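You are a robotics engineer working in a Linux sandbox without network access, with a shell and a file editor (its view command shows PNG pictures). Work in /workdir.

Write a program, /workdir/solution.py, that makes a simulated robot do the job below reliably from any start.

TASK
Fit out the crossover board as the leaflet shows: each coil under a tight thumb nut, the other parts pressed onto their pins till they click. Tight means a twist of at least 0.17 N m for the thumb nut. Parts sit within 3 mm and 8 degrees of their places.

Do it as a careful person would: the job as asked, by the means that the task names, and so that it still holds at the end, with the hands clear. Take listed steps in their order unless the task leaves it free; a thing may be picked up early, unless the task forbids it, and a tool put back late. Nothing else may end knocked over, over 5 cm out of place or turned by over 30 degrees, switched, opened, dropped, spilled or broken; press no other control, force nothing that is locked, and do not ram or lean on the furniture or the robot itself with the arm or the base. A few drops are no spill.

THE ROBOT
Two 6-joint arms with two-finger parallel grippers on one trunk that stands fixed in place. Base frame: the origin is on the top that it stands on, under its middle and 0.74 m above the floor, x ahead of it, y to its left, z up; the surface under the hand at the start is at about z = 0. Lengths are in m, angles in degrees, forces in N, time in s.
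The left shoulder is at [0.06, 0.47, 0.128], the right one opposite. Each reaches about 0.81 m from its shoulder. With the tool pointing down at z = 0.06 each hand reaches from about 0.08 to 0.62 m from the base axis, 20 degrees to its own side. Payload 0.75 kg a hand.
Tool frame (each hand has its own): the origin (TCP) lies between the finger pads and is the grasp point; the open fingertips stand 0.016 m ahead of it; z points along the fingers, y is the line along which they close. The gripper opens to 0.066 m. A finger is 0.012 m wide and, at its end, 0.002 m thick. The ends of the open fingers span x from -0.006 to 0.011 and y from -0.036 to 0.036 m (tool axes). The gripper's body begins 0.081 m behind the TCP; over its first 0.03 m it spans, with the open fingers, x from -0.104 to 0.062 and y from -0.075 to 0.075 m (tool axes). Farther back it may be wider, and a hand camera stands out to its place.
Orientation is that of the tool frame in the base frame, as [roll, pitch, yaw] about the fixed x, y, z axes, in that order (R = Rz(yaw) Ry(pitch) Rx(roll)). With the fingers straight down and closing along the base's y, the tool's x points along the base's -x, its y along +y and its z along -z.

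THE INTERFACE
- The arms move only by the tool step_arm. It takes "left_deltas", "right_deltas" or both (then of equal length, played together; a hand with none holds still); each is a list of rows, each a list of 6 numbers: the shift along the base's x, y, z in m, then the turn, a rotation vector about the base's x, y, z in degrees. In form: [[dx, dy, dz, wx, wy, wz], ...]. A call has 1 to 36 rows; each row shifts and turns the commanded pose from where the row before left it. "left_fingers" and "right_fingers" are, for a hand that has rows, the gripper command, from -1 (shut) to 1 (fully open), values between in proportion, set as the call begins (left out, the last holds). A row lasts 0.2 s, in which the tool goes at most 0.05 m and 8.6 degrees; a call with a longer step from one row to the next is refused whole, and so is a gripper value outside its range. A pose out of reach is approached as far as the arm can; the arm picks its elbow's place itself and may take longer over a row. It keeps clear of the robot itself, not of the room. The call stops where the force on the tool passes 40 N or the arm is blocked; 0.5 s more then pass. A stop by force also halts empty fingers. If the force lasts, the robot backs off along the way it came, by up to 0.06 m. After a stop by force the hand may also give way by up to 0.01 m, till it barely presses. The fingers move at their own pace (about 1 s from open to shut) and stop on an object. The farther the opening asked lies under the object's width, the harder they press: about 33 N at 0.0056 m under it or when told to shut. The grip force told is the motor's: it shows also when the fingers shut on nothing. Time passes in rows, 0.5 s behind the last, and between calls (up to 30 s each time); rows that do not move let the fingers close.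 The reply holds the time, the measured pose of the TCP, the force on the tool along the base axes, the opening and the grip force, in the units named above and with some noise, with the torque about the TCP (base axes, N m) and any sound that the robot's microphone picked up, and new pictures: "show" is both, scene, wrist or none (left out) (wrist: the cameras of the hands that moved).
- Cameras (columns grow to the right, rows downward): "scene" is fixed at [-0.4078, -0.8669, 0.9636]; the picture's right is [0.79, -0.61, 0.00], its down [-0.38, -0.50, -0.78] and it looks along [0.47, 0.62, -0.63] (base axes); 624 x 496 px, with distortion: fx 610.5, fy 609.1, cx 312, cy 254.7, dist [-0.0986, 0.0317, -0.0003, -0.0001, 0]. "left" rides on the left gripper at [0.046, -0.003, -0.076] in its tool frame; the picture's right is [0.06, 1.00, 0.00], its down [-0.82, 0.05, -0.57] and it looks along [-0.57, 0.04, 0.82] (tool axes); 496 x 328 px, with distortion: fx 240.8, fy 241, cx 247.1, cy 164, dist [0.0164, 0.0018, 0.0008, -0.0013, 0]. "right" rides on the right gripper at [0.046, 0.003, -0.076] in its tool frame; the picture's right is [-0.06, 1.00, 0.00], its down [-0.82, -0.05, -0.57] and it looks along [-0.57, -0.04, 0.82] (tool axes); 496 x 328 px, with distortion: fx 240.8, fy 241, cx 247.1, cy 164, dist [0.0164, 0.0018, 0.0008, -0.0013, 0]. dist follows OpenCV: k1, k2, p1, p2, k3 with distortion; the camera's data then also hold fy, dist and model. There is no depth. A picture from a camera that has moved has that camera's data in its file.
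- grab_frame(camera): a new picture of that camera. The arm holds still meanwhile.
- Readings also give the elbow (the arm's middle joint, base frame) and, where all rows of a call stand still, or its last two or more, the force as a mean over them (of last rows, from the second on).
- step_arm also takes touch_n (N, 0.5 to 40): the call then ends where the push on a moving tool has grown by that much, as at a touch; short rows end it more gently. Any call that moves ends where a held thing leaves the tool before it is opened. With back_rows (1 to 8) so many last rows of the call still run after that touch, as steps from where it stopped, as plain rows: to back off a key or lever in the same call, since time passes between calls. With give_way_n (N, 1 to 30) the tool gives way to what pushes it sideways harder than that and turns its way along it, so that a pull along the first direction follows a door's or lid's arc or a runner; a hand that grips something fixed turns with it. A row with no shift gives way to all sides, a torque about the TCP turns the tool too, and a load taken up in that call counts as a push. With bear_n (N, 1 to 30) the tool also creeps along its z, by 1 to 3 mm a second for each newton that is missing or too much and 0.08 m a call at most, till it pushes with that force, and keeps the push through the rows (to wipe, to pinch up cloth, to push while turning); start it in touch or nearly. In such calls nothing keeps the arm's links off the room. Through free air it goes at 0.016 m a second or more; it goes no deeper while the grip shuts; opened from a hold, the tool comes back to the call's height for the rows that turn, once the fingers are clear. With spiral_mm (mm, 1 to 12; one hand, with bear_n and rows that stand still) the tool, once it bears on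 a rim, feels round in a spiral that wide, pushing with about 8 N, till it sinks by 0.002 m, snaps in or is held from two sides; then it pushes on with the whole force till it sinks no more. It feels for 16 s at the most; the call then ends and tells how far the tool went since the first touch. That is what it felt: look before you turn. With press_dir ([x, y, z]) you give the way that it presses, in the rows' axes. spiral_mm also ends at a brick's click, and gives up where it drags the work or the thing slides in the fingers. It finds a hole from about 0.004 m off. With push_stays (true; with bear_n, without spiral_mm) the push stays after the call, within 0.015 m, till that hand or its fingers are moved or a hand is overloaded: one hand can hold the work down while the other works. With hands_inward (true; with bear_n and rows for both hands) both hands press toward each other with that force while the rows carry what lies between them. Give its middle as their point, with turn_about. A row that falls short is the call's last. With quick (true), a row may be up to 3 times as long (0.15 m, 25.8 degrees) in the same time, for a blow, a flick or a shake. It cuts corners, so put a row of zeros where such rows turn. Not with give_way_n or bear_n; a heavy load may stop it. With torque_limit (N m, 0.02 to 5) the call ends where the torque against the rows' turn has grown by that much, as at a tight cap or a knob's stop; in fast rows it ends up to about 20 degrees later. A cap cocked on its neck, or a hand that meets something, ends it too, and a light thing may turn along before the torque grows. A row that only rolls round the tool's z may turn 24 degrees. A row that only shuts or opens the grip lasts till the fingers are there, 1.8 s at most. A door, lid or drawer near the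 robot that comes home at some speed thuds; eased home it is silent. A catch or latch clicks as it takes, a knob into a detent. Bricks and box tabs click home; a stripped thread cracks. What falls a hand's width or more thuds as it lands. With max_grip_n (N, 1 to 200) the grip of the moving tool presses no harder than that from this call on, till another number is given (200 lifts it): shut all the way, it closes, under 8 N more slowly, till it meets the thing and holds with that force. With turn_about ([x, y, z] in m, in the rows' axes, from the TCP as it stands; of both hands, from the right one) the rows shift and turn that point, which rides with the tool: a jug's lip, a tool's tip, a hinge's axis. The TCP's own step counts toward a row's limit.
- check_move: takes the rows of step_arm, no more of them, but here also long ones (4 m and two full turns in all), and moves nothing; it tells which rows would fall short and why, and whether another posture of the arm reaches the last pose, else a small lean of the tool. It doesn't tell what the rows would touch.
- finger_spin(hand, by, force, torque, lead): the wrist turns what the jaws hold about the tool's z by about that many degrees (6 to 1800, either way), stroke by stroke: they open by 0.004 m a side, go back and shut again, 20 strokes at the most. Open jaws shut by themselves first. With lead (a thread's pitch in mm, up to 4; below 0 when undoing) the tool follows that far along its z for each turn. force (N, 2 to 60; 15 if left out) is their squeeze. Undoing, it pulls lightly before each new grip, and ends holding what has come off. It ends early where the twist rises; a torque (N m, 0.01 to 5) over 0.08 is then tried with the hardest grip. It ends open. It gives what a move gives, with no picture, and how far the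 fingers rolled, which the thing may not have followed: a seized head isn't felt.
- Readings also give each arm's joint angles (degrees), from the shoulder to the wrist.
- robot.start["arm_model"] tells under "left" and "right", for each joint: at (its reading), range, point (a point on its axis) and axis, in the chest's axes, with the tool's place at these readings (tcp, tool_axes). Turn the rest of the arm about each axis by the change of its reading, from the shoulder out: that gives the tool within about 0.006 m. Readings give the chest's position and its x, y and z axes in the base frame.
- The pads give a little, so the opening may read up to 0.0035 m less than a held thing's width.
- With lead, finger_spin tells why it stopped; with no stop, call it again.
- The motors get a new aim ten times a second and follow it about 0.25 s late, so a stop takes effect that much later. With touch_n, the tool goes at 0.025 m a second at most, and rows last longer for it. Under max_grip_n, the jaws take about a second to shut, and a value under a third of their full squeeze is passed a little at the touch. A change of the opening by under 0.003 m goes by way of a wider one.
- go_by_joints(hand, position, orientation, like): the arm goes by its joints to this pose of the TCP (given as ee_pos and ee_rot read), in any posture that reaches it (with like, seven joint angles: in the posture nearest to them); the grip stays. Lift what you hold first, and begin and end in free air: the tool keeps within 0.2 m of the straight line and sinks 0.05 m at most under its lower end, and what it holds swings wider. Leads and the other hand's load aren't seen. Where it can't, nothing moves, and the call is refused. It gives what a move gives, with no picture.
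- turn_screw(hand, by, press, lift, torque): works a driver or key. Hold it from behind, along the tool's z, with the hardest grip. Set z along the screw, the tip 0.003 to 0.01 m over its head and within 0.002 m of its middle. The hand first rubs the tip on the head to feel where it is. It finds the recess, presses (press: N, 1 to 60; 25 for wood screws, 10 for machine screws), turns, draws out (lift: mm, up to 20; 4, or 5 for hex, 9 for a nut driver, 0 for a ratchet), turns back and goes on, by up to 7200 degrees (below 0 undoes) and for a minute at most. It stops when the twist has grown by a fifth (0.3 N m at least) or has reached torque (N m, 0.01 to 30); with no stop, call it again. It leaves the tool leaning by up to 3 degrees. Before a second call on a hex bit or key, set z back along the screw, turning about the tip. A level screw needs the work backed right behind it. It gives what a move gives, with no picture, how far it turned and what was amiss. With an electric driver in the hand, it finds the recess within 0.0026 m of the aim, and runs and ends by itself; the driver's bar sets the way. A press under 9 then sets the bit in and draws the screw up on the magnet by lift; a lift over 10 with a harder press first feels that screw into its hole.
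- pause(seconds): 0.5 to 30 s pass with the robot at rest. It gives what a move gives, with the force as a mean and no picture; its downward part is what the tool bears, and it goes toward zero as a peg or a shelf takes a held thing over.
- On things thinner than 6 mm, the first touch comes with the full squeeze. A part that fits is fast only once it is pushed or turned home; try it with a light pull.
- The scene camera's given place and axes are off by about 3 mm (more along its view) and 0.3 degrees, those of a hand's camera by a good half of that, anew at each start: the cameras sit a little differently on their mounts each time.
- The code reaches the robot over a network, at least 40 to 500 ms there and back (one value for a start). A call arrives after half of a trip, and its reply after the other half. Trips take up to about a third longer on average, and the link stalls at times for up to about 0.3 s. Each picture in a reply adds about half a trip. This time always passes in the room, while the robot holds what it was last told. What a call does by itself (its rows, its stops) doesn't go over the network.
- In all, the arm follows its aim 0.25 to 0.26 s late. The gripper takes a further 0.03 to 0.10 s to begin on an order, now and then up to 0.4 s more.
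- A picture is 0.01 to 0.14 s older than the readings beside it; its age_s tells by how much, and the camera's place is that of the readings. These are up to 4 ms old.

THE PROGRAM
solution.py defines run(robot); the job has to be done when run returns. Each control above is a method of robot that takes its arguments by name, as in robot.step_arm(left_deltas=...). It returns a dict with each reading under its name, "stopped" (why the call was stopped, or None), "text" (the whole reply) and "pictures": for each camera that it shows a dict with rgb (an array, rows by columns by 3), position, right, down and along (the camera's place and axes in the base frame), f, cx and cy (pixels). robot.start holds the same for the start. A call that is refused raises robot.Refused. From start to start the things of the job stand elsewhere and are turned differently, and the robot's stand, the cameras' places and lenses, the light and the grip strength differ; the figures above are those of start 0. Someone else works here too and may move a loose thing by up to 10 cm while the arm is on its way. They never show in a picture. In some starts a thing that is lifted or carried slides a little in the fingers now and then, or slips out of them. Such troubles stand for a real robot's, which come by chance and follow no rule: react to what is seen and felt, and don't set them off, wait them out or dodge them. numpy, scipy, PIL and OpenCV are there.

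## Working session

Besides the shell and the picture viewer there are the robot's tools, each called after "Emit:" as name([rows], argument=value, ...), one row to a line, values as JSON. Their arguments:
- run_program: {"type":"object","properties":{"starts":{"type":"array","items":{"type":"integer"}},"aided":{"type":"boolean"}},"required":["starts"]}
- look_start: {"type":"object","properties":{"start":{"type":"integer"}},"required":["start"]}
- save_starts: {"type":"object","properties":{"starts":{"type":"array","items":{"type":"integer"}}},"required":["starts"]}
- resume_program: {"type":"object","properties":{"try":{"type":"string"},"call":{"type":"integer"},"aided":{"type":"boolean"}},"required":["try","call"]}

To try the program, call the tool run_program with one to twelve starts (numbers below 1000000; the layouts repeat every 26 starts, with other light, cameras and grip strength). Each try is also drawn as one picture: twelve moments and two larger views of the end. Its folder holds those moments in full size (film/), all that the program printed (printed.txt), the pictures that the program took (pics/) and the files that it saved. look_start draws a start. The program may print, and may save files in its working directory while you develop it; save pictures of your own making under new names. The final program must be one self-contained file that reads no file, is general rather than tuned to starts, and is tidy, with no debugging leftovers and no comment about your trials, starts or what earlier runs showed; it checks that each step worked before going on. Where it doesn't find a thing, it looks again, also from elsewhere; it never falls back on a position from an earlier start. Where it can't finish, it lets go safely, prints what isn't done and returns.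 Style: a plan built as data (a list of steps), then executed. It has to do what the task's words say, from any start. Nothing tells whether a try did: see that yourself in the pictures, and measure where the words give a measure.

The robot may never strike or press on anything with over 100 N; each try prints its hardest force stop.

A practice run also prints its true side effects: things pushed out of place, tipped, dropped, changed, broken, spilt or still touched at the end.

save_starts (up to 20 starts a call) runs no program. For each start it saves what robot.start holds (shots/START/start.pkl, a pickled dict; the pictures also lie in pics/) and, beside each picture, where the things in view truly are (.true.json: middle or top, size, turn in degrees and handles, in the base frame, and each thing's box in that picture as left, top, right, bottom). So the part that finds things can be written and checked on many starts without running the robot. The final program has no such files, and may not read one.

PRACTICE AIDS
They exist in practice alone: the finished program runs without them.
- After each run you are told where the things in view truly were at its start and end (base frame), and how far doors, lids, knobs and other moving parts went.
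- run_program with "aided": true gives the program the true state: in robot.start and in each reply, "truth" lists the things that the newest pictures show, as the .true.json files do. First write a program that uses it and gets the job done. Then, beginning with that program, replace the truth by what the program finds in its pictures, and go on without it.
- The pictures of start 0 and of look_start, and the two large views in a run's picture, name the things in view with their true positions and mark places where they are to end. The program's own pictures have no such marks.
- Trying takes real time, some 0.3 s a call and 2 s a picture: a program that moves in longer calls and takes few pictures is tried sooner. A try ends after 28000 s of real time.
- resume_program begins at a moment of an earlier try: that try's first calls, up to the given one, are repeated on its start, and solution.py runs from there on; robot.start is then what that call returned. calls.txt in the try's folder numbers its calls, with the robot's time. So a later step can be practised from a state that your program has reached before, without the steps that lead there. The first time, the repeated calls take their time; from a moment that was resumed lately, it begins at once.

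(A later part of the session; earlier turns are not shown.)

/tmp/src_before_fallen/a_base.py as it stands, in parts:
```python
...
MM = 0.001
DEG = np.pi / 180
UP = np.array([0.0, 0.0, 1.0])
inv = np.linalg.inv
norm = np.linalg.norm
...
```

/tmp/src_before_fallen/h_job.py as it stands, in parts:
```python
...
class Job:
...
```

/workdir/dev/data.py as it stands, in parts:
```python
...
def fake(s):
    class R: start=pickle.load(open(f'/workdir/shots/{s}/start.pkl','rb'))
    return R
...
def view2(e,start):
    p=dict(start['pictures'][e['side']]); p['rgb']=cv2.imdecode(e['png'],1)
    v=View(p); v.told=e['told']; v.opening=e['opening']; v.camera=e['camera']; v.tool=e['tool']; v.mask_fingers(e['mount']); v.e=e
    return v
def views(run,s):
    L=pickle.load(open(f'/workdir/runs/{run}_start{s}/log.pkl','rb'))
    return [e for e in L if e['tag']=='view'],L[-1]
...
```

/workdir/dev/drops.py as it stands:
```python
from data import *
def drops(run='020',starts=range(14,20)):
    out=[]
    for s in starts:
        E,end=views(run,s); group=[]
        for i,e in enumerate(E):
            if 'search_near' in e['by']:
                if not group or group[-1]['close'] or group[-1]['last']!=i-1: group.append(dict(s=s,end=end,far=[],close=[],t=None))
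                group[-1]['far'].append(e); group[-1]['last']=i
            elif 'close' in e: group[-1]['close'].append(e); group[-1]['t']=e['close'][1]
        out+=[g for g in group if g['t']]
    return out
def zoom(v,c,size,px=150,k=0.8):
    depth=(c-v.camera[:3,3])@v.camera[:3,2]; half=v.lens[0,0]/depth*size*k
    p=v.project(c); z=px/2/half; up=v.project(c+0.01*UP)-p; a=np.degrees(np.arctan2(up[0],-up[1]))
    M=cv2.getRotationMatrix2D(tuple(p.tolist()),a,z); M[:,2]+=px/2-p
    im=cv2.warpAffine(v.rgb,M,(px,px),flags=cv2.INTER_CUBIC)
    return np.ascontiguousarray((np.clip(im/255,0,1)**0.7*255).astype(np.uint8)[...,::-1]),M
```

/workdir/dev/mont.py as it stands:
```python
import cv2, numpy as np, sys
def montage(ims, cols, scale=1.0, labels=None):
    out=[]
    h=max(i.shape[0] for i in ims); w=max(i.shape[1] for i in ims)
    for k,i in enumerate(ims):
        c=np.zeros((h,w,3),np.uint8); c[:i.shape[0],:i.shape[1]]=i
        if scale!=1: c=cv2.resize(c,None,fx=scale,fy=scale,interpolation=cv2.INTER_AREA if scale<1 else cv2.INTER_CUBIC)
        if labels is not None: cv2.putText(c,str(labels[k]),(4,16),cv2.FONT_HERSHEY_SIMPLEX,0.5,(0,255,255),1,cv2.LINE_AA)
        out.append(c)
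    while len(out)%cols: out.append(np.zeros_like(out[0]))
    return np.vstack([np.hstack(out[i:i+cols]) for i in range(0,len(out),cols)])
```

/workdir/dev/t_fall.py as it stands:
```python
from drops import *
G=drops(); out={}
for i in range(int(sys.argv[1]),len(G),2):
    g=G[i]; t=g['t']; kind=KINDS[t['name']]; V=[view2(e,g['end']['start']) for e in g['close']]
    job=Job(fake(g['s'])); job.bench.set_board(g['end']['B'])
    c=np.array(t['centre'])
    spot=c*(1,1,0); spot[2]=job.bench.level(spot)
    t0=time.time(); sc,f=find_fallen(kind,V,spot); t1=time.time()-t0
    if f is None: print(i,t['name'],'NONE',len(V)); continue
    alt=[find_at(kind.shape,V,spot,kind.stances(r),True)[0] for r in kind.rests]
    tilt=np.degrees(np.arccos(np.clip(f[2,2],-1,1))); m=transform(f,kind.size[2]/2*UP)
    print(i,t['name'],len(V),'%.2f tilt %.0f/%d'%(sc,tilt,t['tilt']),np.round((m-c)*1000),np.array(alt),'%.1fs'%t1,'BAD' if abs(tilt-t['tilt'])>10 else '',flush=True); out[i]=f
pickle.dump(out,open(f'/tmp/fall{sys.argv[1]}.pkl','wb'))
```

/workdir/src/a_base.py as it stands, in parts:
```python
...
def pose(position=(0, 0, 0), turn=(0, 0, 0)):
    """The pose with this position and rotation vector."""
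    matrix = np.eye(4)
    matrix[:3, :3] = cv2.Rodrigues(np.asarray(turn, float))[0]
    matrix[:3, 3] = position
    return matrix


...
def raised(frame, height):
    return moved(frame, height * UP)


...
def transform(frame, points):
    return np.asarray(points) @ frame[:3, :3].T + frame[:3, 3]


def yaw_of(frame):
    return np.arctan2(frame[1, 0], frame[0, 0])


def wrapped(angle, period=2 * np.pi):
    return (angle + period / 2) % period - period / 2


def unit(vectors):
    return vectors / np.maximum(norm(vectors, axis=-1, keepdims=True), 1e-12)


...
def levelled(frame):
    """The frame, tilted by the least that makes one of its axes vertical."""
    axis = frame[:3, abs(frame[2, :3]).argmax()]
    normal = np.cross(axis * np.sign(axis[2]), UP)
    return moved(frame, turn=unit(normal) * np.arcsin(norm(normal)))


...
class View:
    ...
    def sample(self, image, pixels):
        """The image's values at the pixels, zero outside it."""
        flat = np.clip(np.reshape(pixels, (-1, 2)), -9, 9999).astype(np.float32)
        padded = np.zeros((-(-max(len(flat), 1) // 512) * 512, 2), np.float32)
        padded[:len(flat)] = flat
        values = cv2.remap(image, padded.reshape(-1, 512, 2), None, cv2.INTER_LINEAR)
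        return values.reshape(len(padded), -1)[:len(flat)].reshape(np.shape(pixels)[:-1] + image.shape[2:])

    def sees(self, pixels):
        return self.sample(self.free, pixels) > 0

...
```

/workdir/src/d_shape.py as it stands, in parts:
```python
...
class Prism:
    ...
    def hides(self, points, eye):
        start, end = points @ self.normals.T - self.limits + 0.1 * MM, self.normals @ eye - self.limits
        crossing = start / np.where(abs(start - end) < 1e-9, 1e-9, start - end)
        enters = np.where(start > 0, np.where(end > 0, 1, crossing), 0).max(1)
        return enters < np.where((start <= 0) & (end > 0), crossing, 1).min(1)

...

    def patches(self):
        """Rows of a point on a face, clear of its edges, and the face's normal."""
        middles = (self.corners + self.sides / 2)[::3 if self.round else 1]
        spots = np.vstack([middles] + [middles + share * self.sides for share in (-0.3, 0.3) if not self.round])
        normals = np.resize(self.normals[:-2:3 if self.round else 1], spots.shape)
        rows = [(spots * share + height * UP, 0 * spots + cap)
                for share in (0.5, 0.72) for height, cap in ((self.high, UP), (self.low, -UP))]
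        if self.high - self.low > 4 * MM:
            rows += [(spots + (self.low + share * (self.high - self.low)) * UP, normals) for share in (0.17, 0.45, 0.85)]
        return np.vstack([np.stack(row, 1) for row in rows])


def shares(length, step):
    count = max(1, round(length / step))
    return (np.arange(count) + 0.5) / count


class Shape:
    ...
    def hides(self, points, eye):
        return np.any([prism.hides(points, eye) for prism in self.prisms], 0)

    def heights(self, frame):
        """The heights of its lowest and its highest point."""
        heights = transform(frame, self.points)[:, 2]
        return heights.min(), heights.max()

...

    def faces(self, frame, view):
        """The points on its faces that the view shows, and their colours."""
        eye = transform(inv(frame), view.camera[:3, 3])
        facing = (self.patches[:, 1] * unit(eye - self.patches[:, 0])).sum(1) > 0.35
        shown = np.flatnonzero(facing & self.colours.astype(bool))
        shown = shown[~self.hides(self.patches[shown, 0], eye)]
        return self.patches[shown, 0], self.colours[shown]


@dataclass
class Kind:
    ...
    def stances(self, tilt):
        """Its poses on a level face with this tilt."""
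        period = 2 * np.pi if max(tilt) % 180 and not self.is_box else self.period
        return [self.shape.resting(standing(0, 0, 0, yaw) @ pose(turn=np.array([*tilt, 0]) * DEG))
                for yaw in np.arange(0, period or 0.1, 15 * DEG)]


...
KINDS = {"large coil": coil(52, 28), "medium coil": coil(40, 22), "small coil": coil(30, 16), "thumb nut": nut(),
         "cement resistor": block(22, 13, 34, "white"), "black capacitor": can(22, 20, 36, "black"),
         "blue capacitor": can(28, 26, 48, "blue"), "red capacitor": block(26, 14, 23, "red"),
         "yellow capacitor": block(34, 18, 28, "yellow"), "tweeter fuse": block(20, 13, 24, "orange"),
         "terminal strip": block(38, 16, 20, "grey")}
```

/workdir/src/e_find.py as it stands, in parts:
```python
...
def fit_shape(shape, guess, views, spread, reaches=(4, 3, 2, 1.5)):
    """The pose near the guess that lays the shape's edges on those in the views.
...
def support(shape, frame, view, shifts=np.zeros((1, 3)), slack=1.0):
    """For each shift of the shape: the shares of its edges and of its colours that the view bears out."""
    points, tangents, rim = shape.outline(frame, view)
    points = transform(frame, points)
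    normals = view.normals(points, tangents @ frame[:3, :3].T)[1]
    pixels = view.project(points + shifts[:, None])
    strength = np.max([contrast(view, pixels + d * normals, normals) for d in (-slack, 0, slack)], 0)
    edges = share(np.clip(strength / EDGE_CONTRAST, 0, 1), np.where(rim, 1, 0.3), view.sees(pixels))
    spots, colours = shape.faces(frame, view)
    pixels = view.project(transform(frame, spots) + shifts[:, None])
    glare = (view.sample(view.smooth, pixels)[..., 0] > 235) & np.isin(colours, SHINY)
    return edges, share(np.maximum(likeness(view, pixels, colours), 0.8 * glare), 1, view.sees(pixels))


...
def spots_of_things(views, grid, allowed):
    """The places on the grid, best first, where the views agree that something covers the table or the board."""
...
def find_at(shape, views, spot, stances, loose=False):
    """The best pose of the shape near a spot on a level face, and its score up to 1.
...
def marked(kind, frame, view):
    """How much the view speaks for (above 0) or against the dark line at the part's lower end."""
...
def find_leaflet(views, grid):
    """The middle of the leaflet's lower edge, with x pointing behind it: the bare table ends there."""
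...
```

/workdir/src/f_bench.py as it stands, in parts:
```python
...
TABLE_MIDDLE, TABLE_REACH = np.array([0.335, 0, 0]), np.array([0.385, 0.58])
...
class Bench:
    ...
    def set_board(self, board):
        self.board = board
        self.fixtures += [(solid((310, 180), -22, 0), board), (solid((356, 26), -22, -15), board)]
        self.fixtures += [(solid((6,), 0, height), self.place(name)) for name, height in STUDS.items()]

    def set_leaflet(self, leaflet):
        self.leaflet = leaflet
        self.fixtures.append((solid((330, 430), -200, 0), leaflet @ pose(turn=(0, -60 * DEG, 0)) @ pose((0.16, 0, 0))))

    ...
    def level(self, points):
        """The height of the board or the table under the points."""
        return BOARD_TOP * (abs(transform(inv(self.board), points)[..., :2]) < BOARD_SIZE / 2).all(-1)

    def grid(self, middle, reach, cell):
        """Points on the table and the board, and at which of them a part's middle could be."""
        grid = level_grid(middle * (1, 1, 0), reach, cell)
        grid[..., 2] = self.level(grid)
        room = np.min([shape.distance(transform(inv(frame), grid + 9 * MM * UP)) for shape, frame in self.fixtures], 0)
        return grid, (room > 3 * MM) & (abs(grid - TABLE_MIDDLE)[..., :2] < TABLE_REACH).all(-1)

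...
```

View /tmp/a.png

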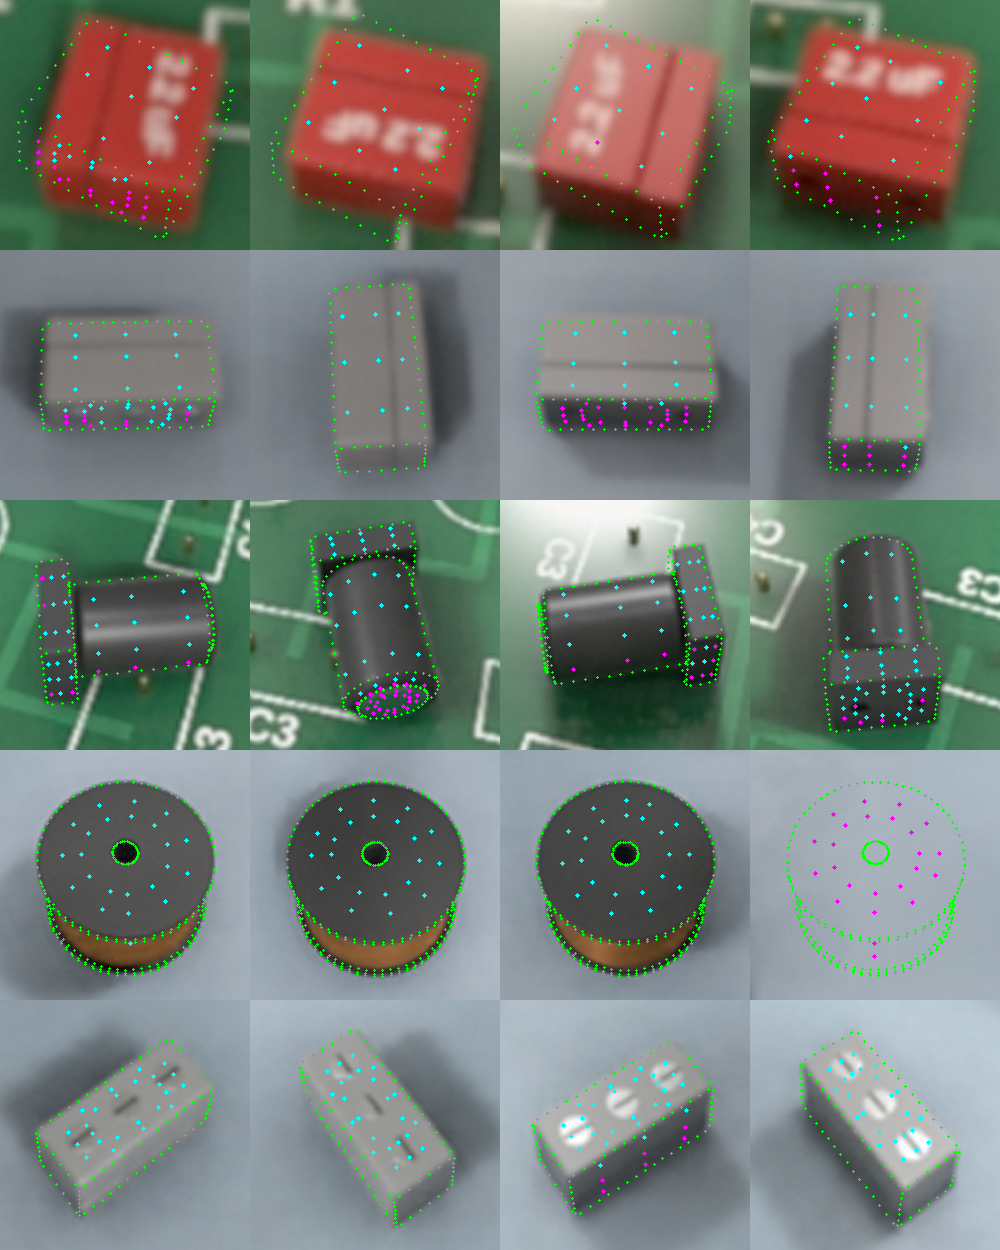

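```bash
cd /workdir; cat > dev/ed.py <<'E'
def sub(p, old, new, count=1):
    p='/workdir/src/'+p; s=open(p).read(); assert old in s, (p, old); open(p,'w').write(s.replace(old,new,count))
def between(p, a, b, new):
    p='/workdir/src/'+p; s=open(p).read(); i=s.index(a); j=s.index(b,i) if b else len(s); open(p,'w').write(s[:i]+new+s[j:])
E
cd dev; export OMP_NUM_THREADS=1; python3 - <<'E'
from ed import *
between('d_shape.py','    def patches(self):','def shares(','''    def patches(self):
        """Rows of a point on a face, clear of its edges, and the face's normal times the area that it stands for."""
        middles = (self.corners + self.sides / 2)[::3 if self.round else 1]
        spots = np.vstack([middles] + [middles + share * self.sides for share in (-0.3, 0.3) if not self.round])
        cap = np.cross(self.corners, self.sides).sum(0) / 4 / len(spots) + 0 * spots
        rows = [(spots * share + height * UP, side * cap)
                for share in (0.5, 0.72) for height, side in ((self.high, 1), (self.low, -1))]
        if self.high - self.low > 4 * MM:
            wall = np.cross(self.sides, UP) * (self.high - self.low) * len(self.sides) / len(spots) / 3
            wall = np.resize(wall[::3 if self.round else 1], spots.shape)
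            rows += [(spots + (self.low + share * (self.high - self.low)) * UP, wall) for share in (0.17, 0.45, 0.85)]
        return np.vstack([np.stack(row, 1) for row in rows])


''')
between('d_shape.py','    def faces(self','@dataclass','''    def faces(self, frame, view):
        """The points on its faces that the view shows, their colours, and how much of the picture each stands for."""
        eye = transform(inv(frame), view.camera[:3, 3])
        areas = (self.patches[:, 1] * unit(eye - self.patches[:, 0])).sum(1)
        shown = np.flatnonzero((areas > 0.35 * norm(self.patches[:, 1], axis=1)) & self.colours.astype(bool))
        shown = shown[~self.hides(self.patches[shown, 0], eye)]
        return self.patches[shown, 0], self.colours[shown], areas[shown] / MM ** 2


''')
sub('e_find.py','spots, colours = shape.faces','spots, colours, areas = shape.faces')
sub('e_find.py','0.8 * glare), 1, view.sees','0.8 * glare), areas, view.sees')
E
(python3 t_fall.py 0 > /tmp/f0.txt &  python3 t_fall.py 1 > /tmp/f1.txt; wait); cat /tmp/f0.txt /tmp/f1.txt | sort -k2,3 -s | grep -v coil | awk '{$NF=""; print}' | cut -c1-90; cat t_find.py
```

```text
56 black capacitor 4 0.94 tilt 90/92 [4. 0. 0.] [0.5 0.94 0.41] 
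27 black capacitor 4 0.82 tilt 90/92 [ 4. -3. 0.] [0.43 0.82 0.34] 
4 blue capacitor 4 0.86 tilt 90/91 [-1. -1. 0.] [0.25 0.86 0.22] 
12 blue capacitor 4 0.93 tilt 90/91 [ 4. -1. 0.] [0.24 0.93 0.16] 
36 blue capacitor 4 0.97 tilt 180/180 [-5. -2. -0.] [0.51 0.21 0.97] 
66 blue capacitor 4 0.95 tilt 90/91 [ 4. -1. 0.] [0.33 0.95 0.21] 
31 blue capacitor 4 0.97 tilt 180/180 [ 1. -2. -0.] [0.47 0.23 0.97] 
45 blue capacitor 4 0.91 tilt 90/91 [-3. 1. 0.] [0.34 0.91 0.23] 
8 cement resistor 4 0.89 tilt 90/90 [-2. -1. -4.] [0.52 0.89 0.62] 
30 cement resistor 2 0.97 tilt 0/0 [ 3. -5. -0.] [0.97 0.4 0.49] 
46 cement resistor 4 0.83 tilt 0/0 [ 1. 2. -0.] [0.83 0.32 0.44] 
5 cement resistor 4 0.90 tilt 90/90 [-2. -1. -1.] [0.47 0.9 0.58] 
15 cement resistor 4 0.93 tilt 90/90 [ 3. 2. -1.] [0.42 0.93 0.7 ] 
19 cement resistor 4 0.87 tilt 0/0 [2. 3. 0.] [0.87 0.28 0.36] 
23 cement resistor 4 0.90 tilt 0/0 [ 1. -2. 0.] [0.9 0.32 0.43] 
33 cement resistor 4 0.86 tilt 0/0 [-4. 0. -0.] [0.86 0.34 0.38] 
43 cement resistor 4 0.86 tilt 0/0 [-5. 0. 0.] [0.86 0.33 0.4 ] 
55 cement resistor 4 0.93 tilt 0/0 [-0. 4. -0.] [0.93 0.31 0.41] 
57 cement resistor 4 0.94 tilt 0/0 [ 5. -1. 0.] [0.94 0.34 0.42] 
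10 red capacitor 4 0.78 tilt 90/90 [-2. -1. -0.] [0.54 0.78 0.49] 
28 red capacitor 4 0.96 tilt 0/0 [ 1. -3. -1.] [0.96 0.63 0.84] 
38 red capacitor 4 1.00 tilt 0/0 [-3. -1. -1.] [1. 0.6 0.9] 
52 red capacitor 4 0.95 tilt 0/0 [-2. -0. -1.] [0.95 0.65 0.9 ] 
62 red capacitor 3 0.98 tilt 0/0 [ 5. -0. -1.] [0.98 0.7 0.89] 
17 red capacitor 4 0.96 tilt 90/90 [ 4. 3. -0.] [0.68 0.96 0.6 ] 
20 terminal strip 3 0.77 tilt 0/0 [2. 5. 0.] [0.77 0.7 0.35] 
24 terminal strip 4 0.84 tilt 0/0 [ 4. -3. -0.] [0.84 0.67 0.28] 
48 terminal strip 4 0.79 tilt 0/0 [ 1. 4. -0.] [0.79 0.73 0.47] 
54 terminal strip 4 0.88 tilt 0/0 [-0. 3. 0.] [0.88 0.76 0.39] 
58 terminal strip 4 0.84 tilt 0/0 [3. 0. 0.] [0.84 0.73 0.37] 
1 terminal strip 4 0.88 tilt 106/108 [-3. -1. -1.] [0.72 0.88 0.41] 
11 terminal strip 4 0.70 tilt 90/90 [-2. -1. -0.] [0.59 0.7 0.35] 
37 terminal strip 4 0.76 tilt 0/0 [-4. 2. 0.] [0.76 0.69 0.34] 
41 terminal strip 4 0.81 tilt 0/0 [-4. 0. 0.] [0.81 0.72 0.35] 
0 thumb nut 4 0.91 tilt 180/180 [-1. -2. -2.] [0.91 0.61] 
2 thumb nut 2 0.99 tilt 180/180 [-2. -3. -2.] [0.99 0.69] 
22 thumb nut 4 0.95 tilt 0/0 [ 0. 3. -1.] [0.95 0.54] 
26 thumb nut 4 0.94 tilt 0/0 [ 7. -5. -0.] [0.94 0.57] 
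42 thumb nut 4 0.94 tilt 0/0 [-8. 2. -1.] [0.94 0.6 ] 
50 thumb nut 2 1.00 tilt 180/180 [-2. 3. -2.] [1. 0.62] 
21 thumb nut 4 0.95 tilt 0/0 [-4. 3. -0.] [0.95 0.56] 
29 thumb nut 4 0.95 tilt 0/0 [ 5. -5. -0.] [0.95 0.58] 
35 thumb nut 4 0.95 tilt 0/0 [-11. 1. -1.] [0.95 0.56] 
53 thumb nut 4 0.91 tilt 180/180 [-3. 3. -2.] [0.91 0.51] 
59 thumb nut 4 0.99 tilt 180/180 [ 2. 1. -2.] [0.99 0.6 ] 
63 thumb nut 4 0.94 tilt 0/0 [ 0. -1. -1.] [0.94 0.62] 
16 tweeter fuse 4 0.94 tilt 90/90 [ 2. 2. -1.] [0.64 0.94 0.69] 
60 tweeter fuse 4 0.90 tilt 0/0 [4. 0. 0.] [0.9 0.64 0.84] 
7 tweeter fuse 4 0.89 tilt 0/0 [-2. -2. 0.] [0.89 0.65 0.85] 
34 yellow capacitor 4 0.97 tilt 0/0 [-5. 2. 0.] [0.97 0.63 0.78] 
51 yellow capacitor 4 0.95 tilt 90/90 [-2. 3. -3.] [0.63 0.95 0.52] 
65 yellow capacitor 4 0.98 tilt 0/0 [3. 1. 0.] [0.98 0.64 0.77] 
exec(open('/workdir/dev/data.py').read())
cv2.setNumThreads(1)
COUNT={'thumb nut':3,'cement resistor':2,'terminal strip':2}
def turns(name):
    if 'coil' in name or 'nut' in name: return [np.eye(4)]
    return [standing(0,0,0,y*DEG) for y in range(0,90 if name[:2]=='bl' else 180,15)]
for s in map(int,sys.argv[1:]):
    R,L=load(s); B=[e for e in L if e['tag']=='board'][0]['B']; t0=time.time()
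    views=[view_of(e,R) for e in L if e['tag'] in('survey',)]
    truth={}
    for e in L:
        if e['tag']=='survey':
            for t in e['truth']: truth[(t['name'],tuple(t['centre']))]=t
    T=[t for t in truth.values()]; leaf=[t for t in T if t['name']=='leaflet'][0]
    grid=level_grid((0.335,0,0),(0.385,0.58),0.004)
    sc,LF=find_leaflet(views,grid)
    lt=standing(*leaf['centre'][:2],0,(leaf['yaw']+90)*DEG)@pose((-0.0965,0,0))
    print(s,'leaflet',round(sc,2),difference(LF,lt)[[0,1,5]]*[1000,1000,57.3],round(time.time()-t0,1))
    lb=transform(inv(B),grid); ll=transform(inv(LF),grid)
    allowed=(abs(lb[...,:2])-BOARD_SIZE/2).max(-1)>0.012
    allowed&=~((ll[...,0]>-0.003)&(abs(ll[...,1])<0.215))
    allowed&=norm(grid[...,:2],axis=-1)>0.055
    for y in (0.47,-0.47): allowed&=norm(grid[...,:2]-(0.06,y),axis=-1)>0.115
    line=''; spots=spots_of_things(views,grid,allowed); line+=str(len(spots))+' '+str(np.sort([int(1000*norm(spots[:,:2]-t['centre'][:2],axis=1).min()) for t in T if t['name'] in SHAPES])[-3:])
    for name,sh in SHAPES.items():
        res=[find_at(sh,views,p,turns(name)) for p in spots]
        good=[];bad=[0]
        tt=[t for t in T if t['name']==name]
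        for t in tt:
            c=[(sc,f) for sc,f in res if f is not None and norm(f[:2,3]-t['centre'][:2])<0.016]
            if not c: good.append('MISS'); continue
            sc,f=max(c,key=lambda q:q[0]); dy=wrapped(yaw_of(f)-t['yaw']*DEG,np.pi/2 if name[:2]=='bl' else np.pi)/DEG
            good.append(f'{sc:.2f}'+(f'(yaw{dy:.0f})' if abs(dy)>8 and len(turns(name))>1 else ''))
        for sc,f in res:
            if f is not None and all(norm(f[:2,3]-t['centre'][:2])>=0.016 for t in tt): bad.append(sc)
        line+=f" {name[:3]}{name.split()[1][:2]} {','.join(good)}/{max(bad):.2f}"
    print('  ',line,round(time.time()-t0,1),flush=True)
```

```bash
cd /workdir/dev; export OMP_NUM_THREADS=1; python3 - <<'E'
from ed import *
between('e_find.py','def marked(','def find_leaflet(','''def marked(kind, frame, view):
    """How much the view speaks for (above 0) or against the dark line at the part's lower end."""
    points, tangents, faces = np.moveaxis(kind.marks @ frame[:3, :3].T, 1, 0)
    points = points + frame[:3, 3]
    pixels, normals = view.normals(points, tangents)
    seen = view.sees(pixels) & ((faces * unit(view.camera[:3, 3] - points)).sum(1) > 0.7)
    across = view.sample(view.tints, pixels + np.arange(-4, 4.1, 0.5)[:, None, None] * normals)[..., 2]
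    darkness = (np.minimum(across[:-8], across[8:]) - across[4:-4]).max(0)
    return ((np.clip(darkness / 0.04, 0, 1) - 0.35) * seen).mean()


def find_fallen(kind, views, spot):
    """The pose of a part that may lie in any way near the spot, from close views, or None."""
    shape = kind.shape
    finds = [find_at(shape, views, spot, kind.stances(tilt), loose=True) for tilt in kind.rests]
    finds = [(score, frame) for score, frame in finds if score > 0.55]
    if not finds:
        return None
    if kind.marks is not None:
        finds += [(score, frame @ pose(2 * shape.middle, (np.pi, 0, 0))) for score, frame in finds]
        finds = [(score + np.mean([marked(kind, frame, view) for view in views]) / 2, frame) for score, frame in finds]
    frame = fit_shape(shape, max(finds, key=lambda find: find[0])[1], views, np.array([3 * MM] * 3 + [3 * DEG] * 3))
    if not kind.period:
        frame = frame @ pose(turn=(0, 0, np.arctan2(frame[2, 1], frame[2, 0])))
    if abs(frame[2, :3]).max() > np.cos(15 * DEG):
        frame = levelled(frame @ pose(shape.middle)) @ pose(-shape.middle)
    gap = shape.heights(frame)[0] - spot[2]
    return frame if gap > 3.5 * MM else raised(frame, -gap)


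''')
E
cat > t_fall.py <<'E'
from drops import *
G=drops(); out={}
for i in range(int(sys.argv[1]),len(G),2):
    g=G[i]; t=g['t']; kind=KINDS[t['name']]; V=[view2(e,g['end']['start']) for e in g['close']]
    job=Job(fake(g['s'])); job.bench.set_board(g['end']['B'])
    c=np.array(t['centre'])
    spot=c*(1,1,0); spot[2]=job.bench.level(spot)
    f=find_fallen(kind,V,spot)
    if f is None: print(i,t['name'],'NONE',len(V)); continue
    tilt=np.degrees(np.arccos(np.clip(f[2,2],-1,1))); m=transform(f,kind.size[2]/2*UP)
    if abs(tilt-t['tilt'])>10: print(i,t['name'],len(V),'tilt %.0f/%d'%(tilt,t['tilt']),np.round((m-c)*1000),flush=True)
    out[i]=f
pickle.dump(out,open(f'/tmp/fall{sys.argv[1]}.pkl','wb'))
E
(python3 t_fall.py 0 > /tmp/f0.txt &  python3 t_fall.py 1 > /tmp/f1.txt; wait); cat /tmp/f0.txt /tmp/f1.txt
cat > t_find.py <<'E'
from data import *
import json
cv2.setNumThreads(1)
run=sys.argv[1]
for s in map(int,sys.argv[2:]):
    E,end=views(run,s); t0=time.time()
    S=[e for e in E if 'survey' in e['by']][:22]; V=[view2(e,end['start']) for e in S]
    P=[e for e in E if e['call']>S[-1]['call']][0]['parts']
    job=Job(fake(s%26)); b=job.bench; b.set_board(end['B']); b.set_leaflet(end['leaflet'])
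    spots=spots_of_things(V,*b.grid(TABLE_MIDDLE,TABLE_REACH,4*MM)); line=f'{s} {len(P)}/{len(spots)}'
    for name,kind in KINDS.items():
        res=[find_at(kind.shape,V,p,kind.stances((0,0))) for p in spots]
        good=[];bad=[0]; tt=[f for n,f,_ in P if n==name]
        for t in tt:
            c=[(sc,f) for sc,f in res if f is not None and norm((f-t)[:2,3])<0.016]
            if not c: good.append('MISS'); continue
            sc,f=max(c,key=lambda q:q[0]); dy=wrapped(yaw_of(f)-yaw_of(t),kind.period or 1e-6)/DEG
            good.append(f'{sc*100:.0f}'+(f'(yaw{dy:.0f})' if abs(dy)>8 else ''))
        for sc,f in res:
            if f is not None and all(norm((f-t)[:2,3])>=0.016 for t in tt): bad.append(sc)
        line+=f" {name[:3]}{name.split()[1][:2]} {','.join(good)}/{100*max(bad):.0f}"
    print(line,round(time.time()-t0),flush=True)
E
(python3 t_find.py 019 0 1 2 3 4 5 6 7 > /tmp/g0.txt & python3 t_find.py 020 8 9 10 11 12 13 14 15 16 17 18 19 > /tmp/g1.txt; wait); cat /tmp/g0.txt /tmp/g1.txt
```

```text
Still running in the background as job /tmp/bash_jobs.1000/03d8b9bd66bc (pid 5698).
```

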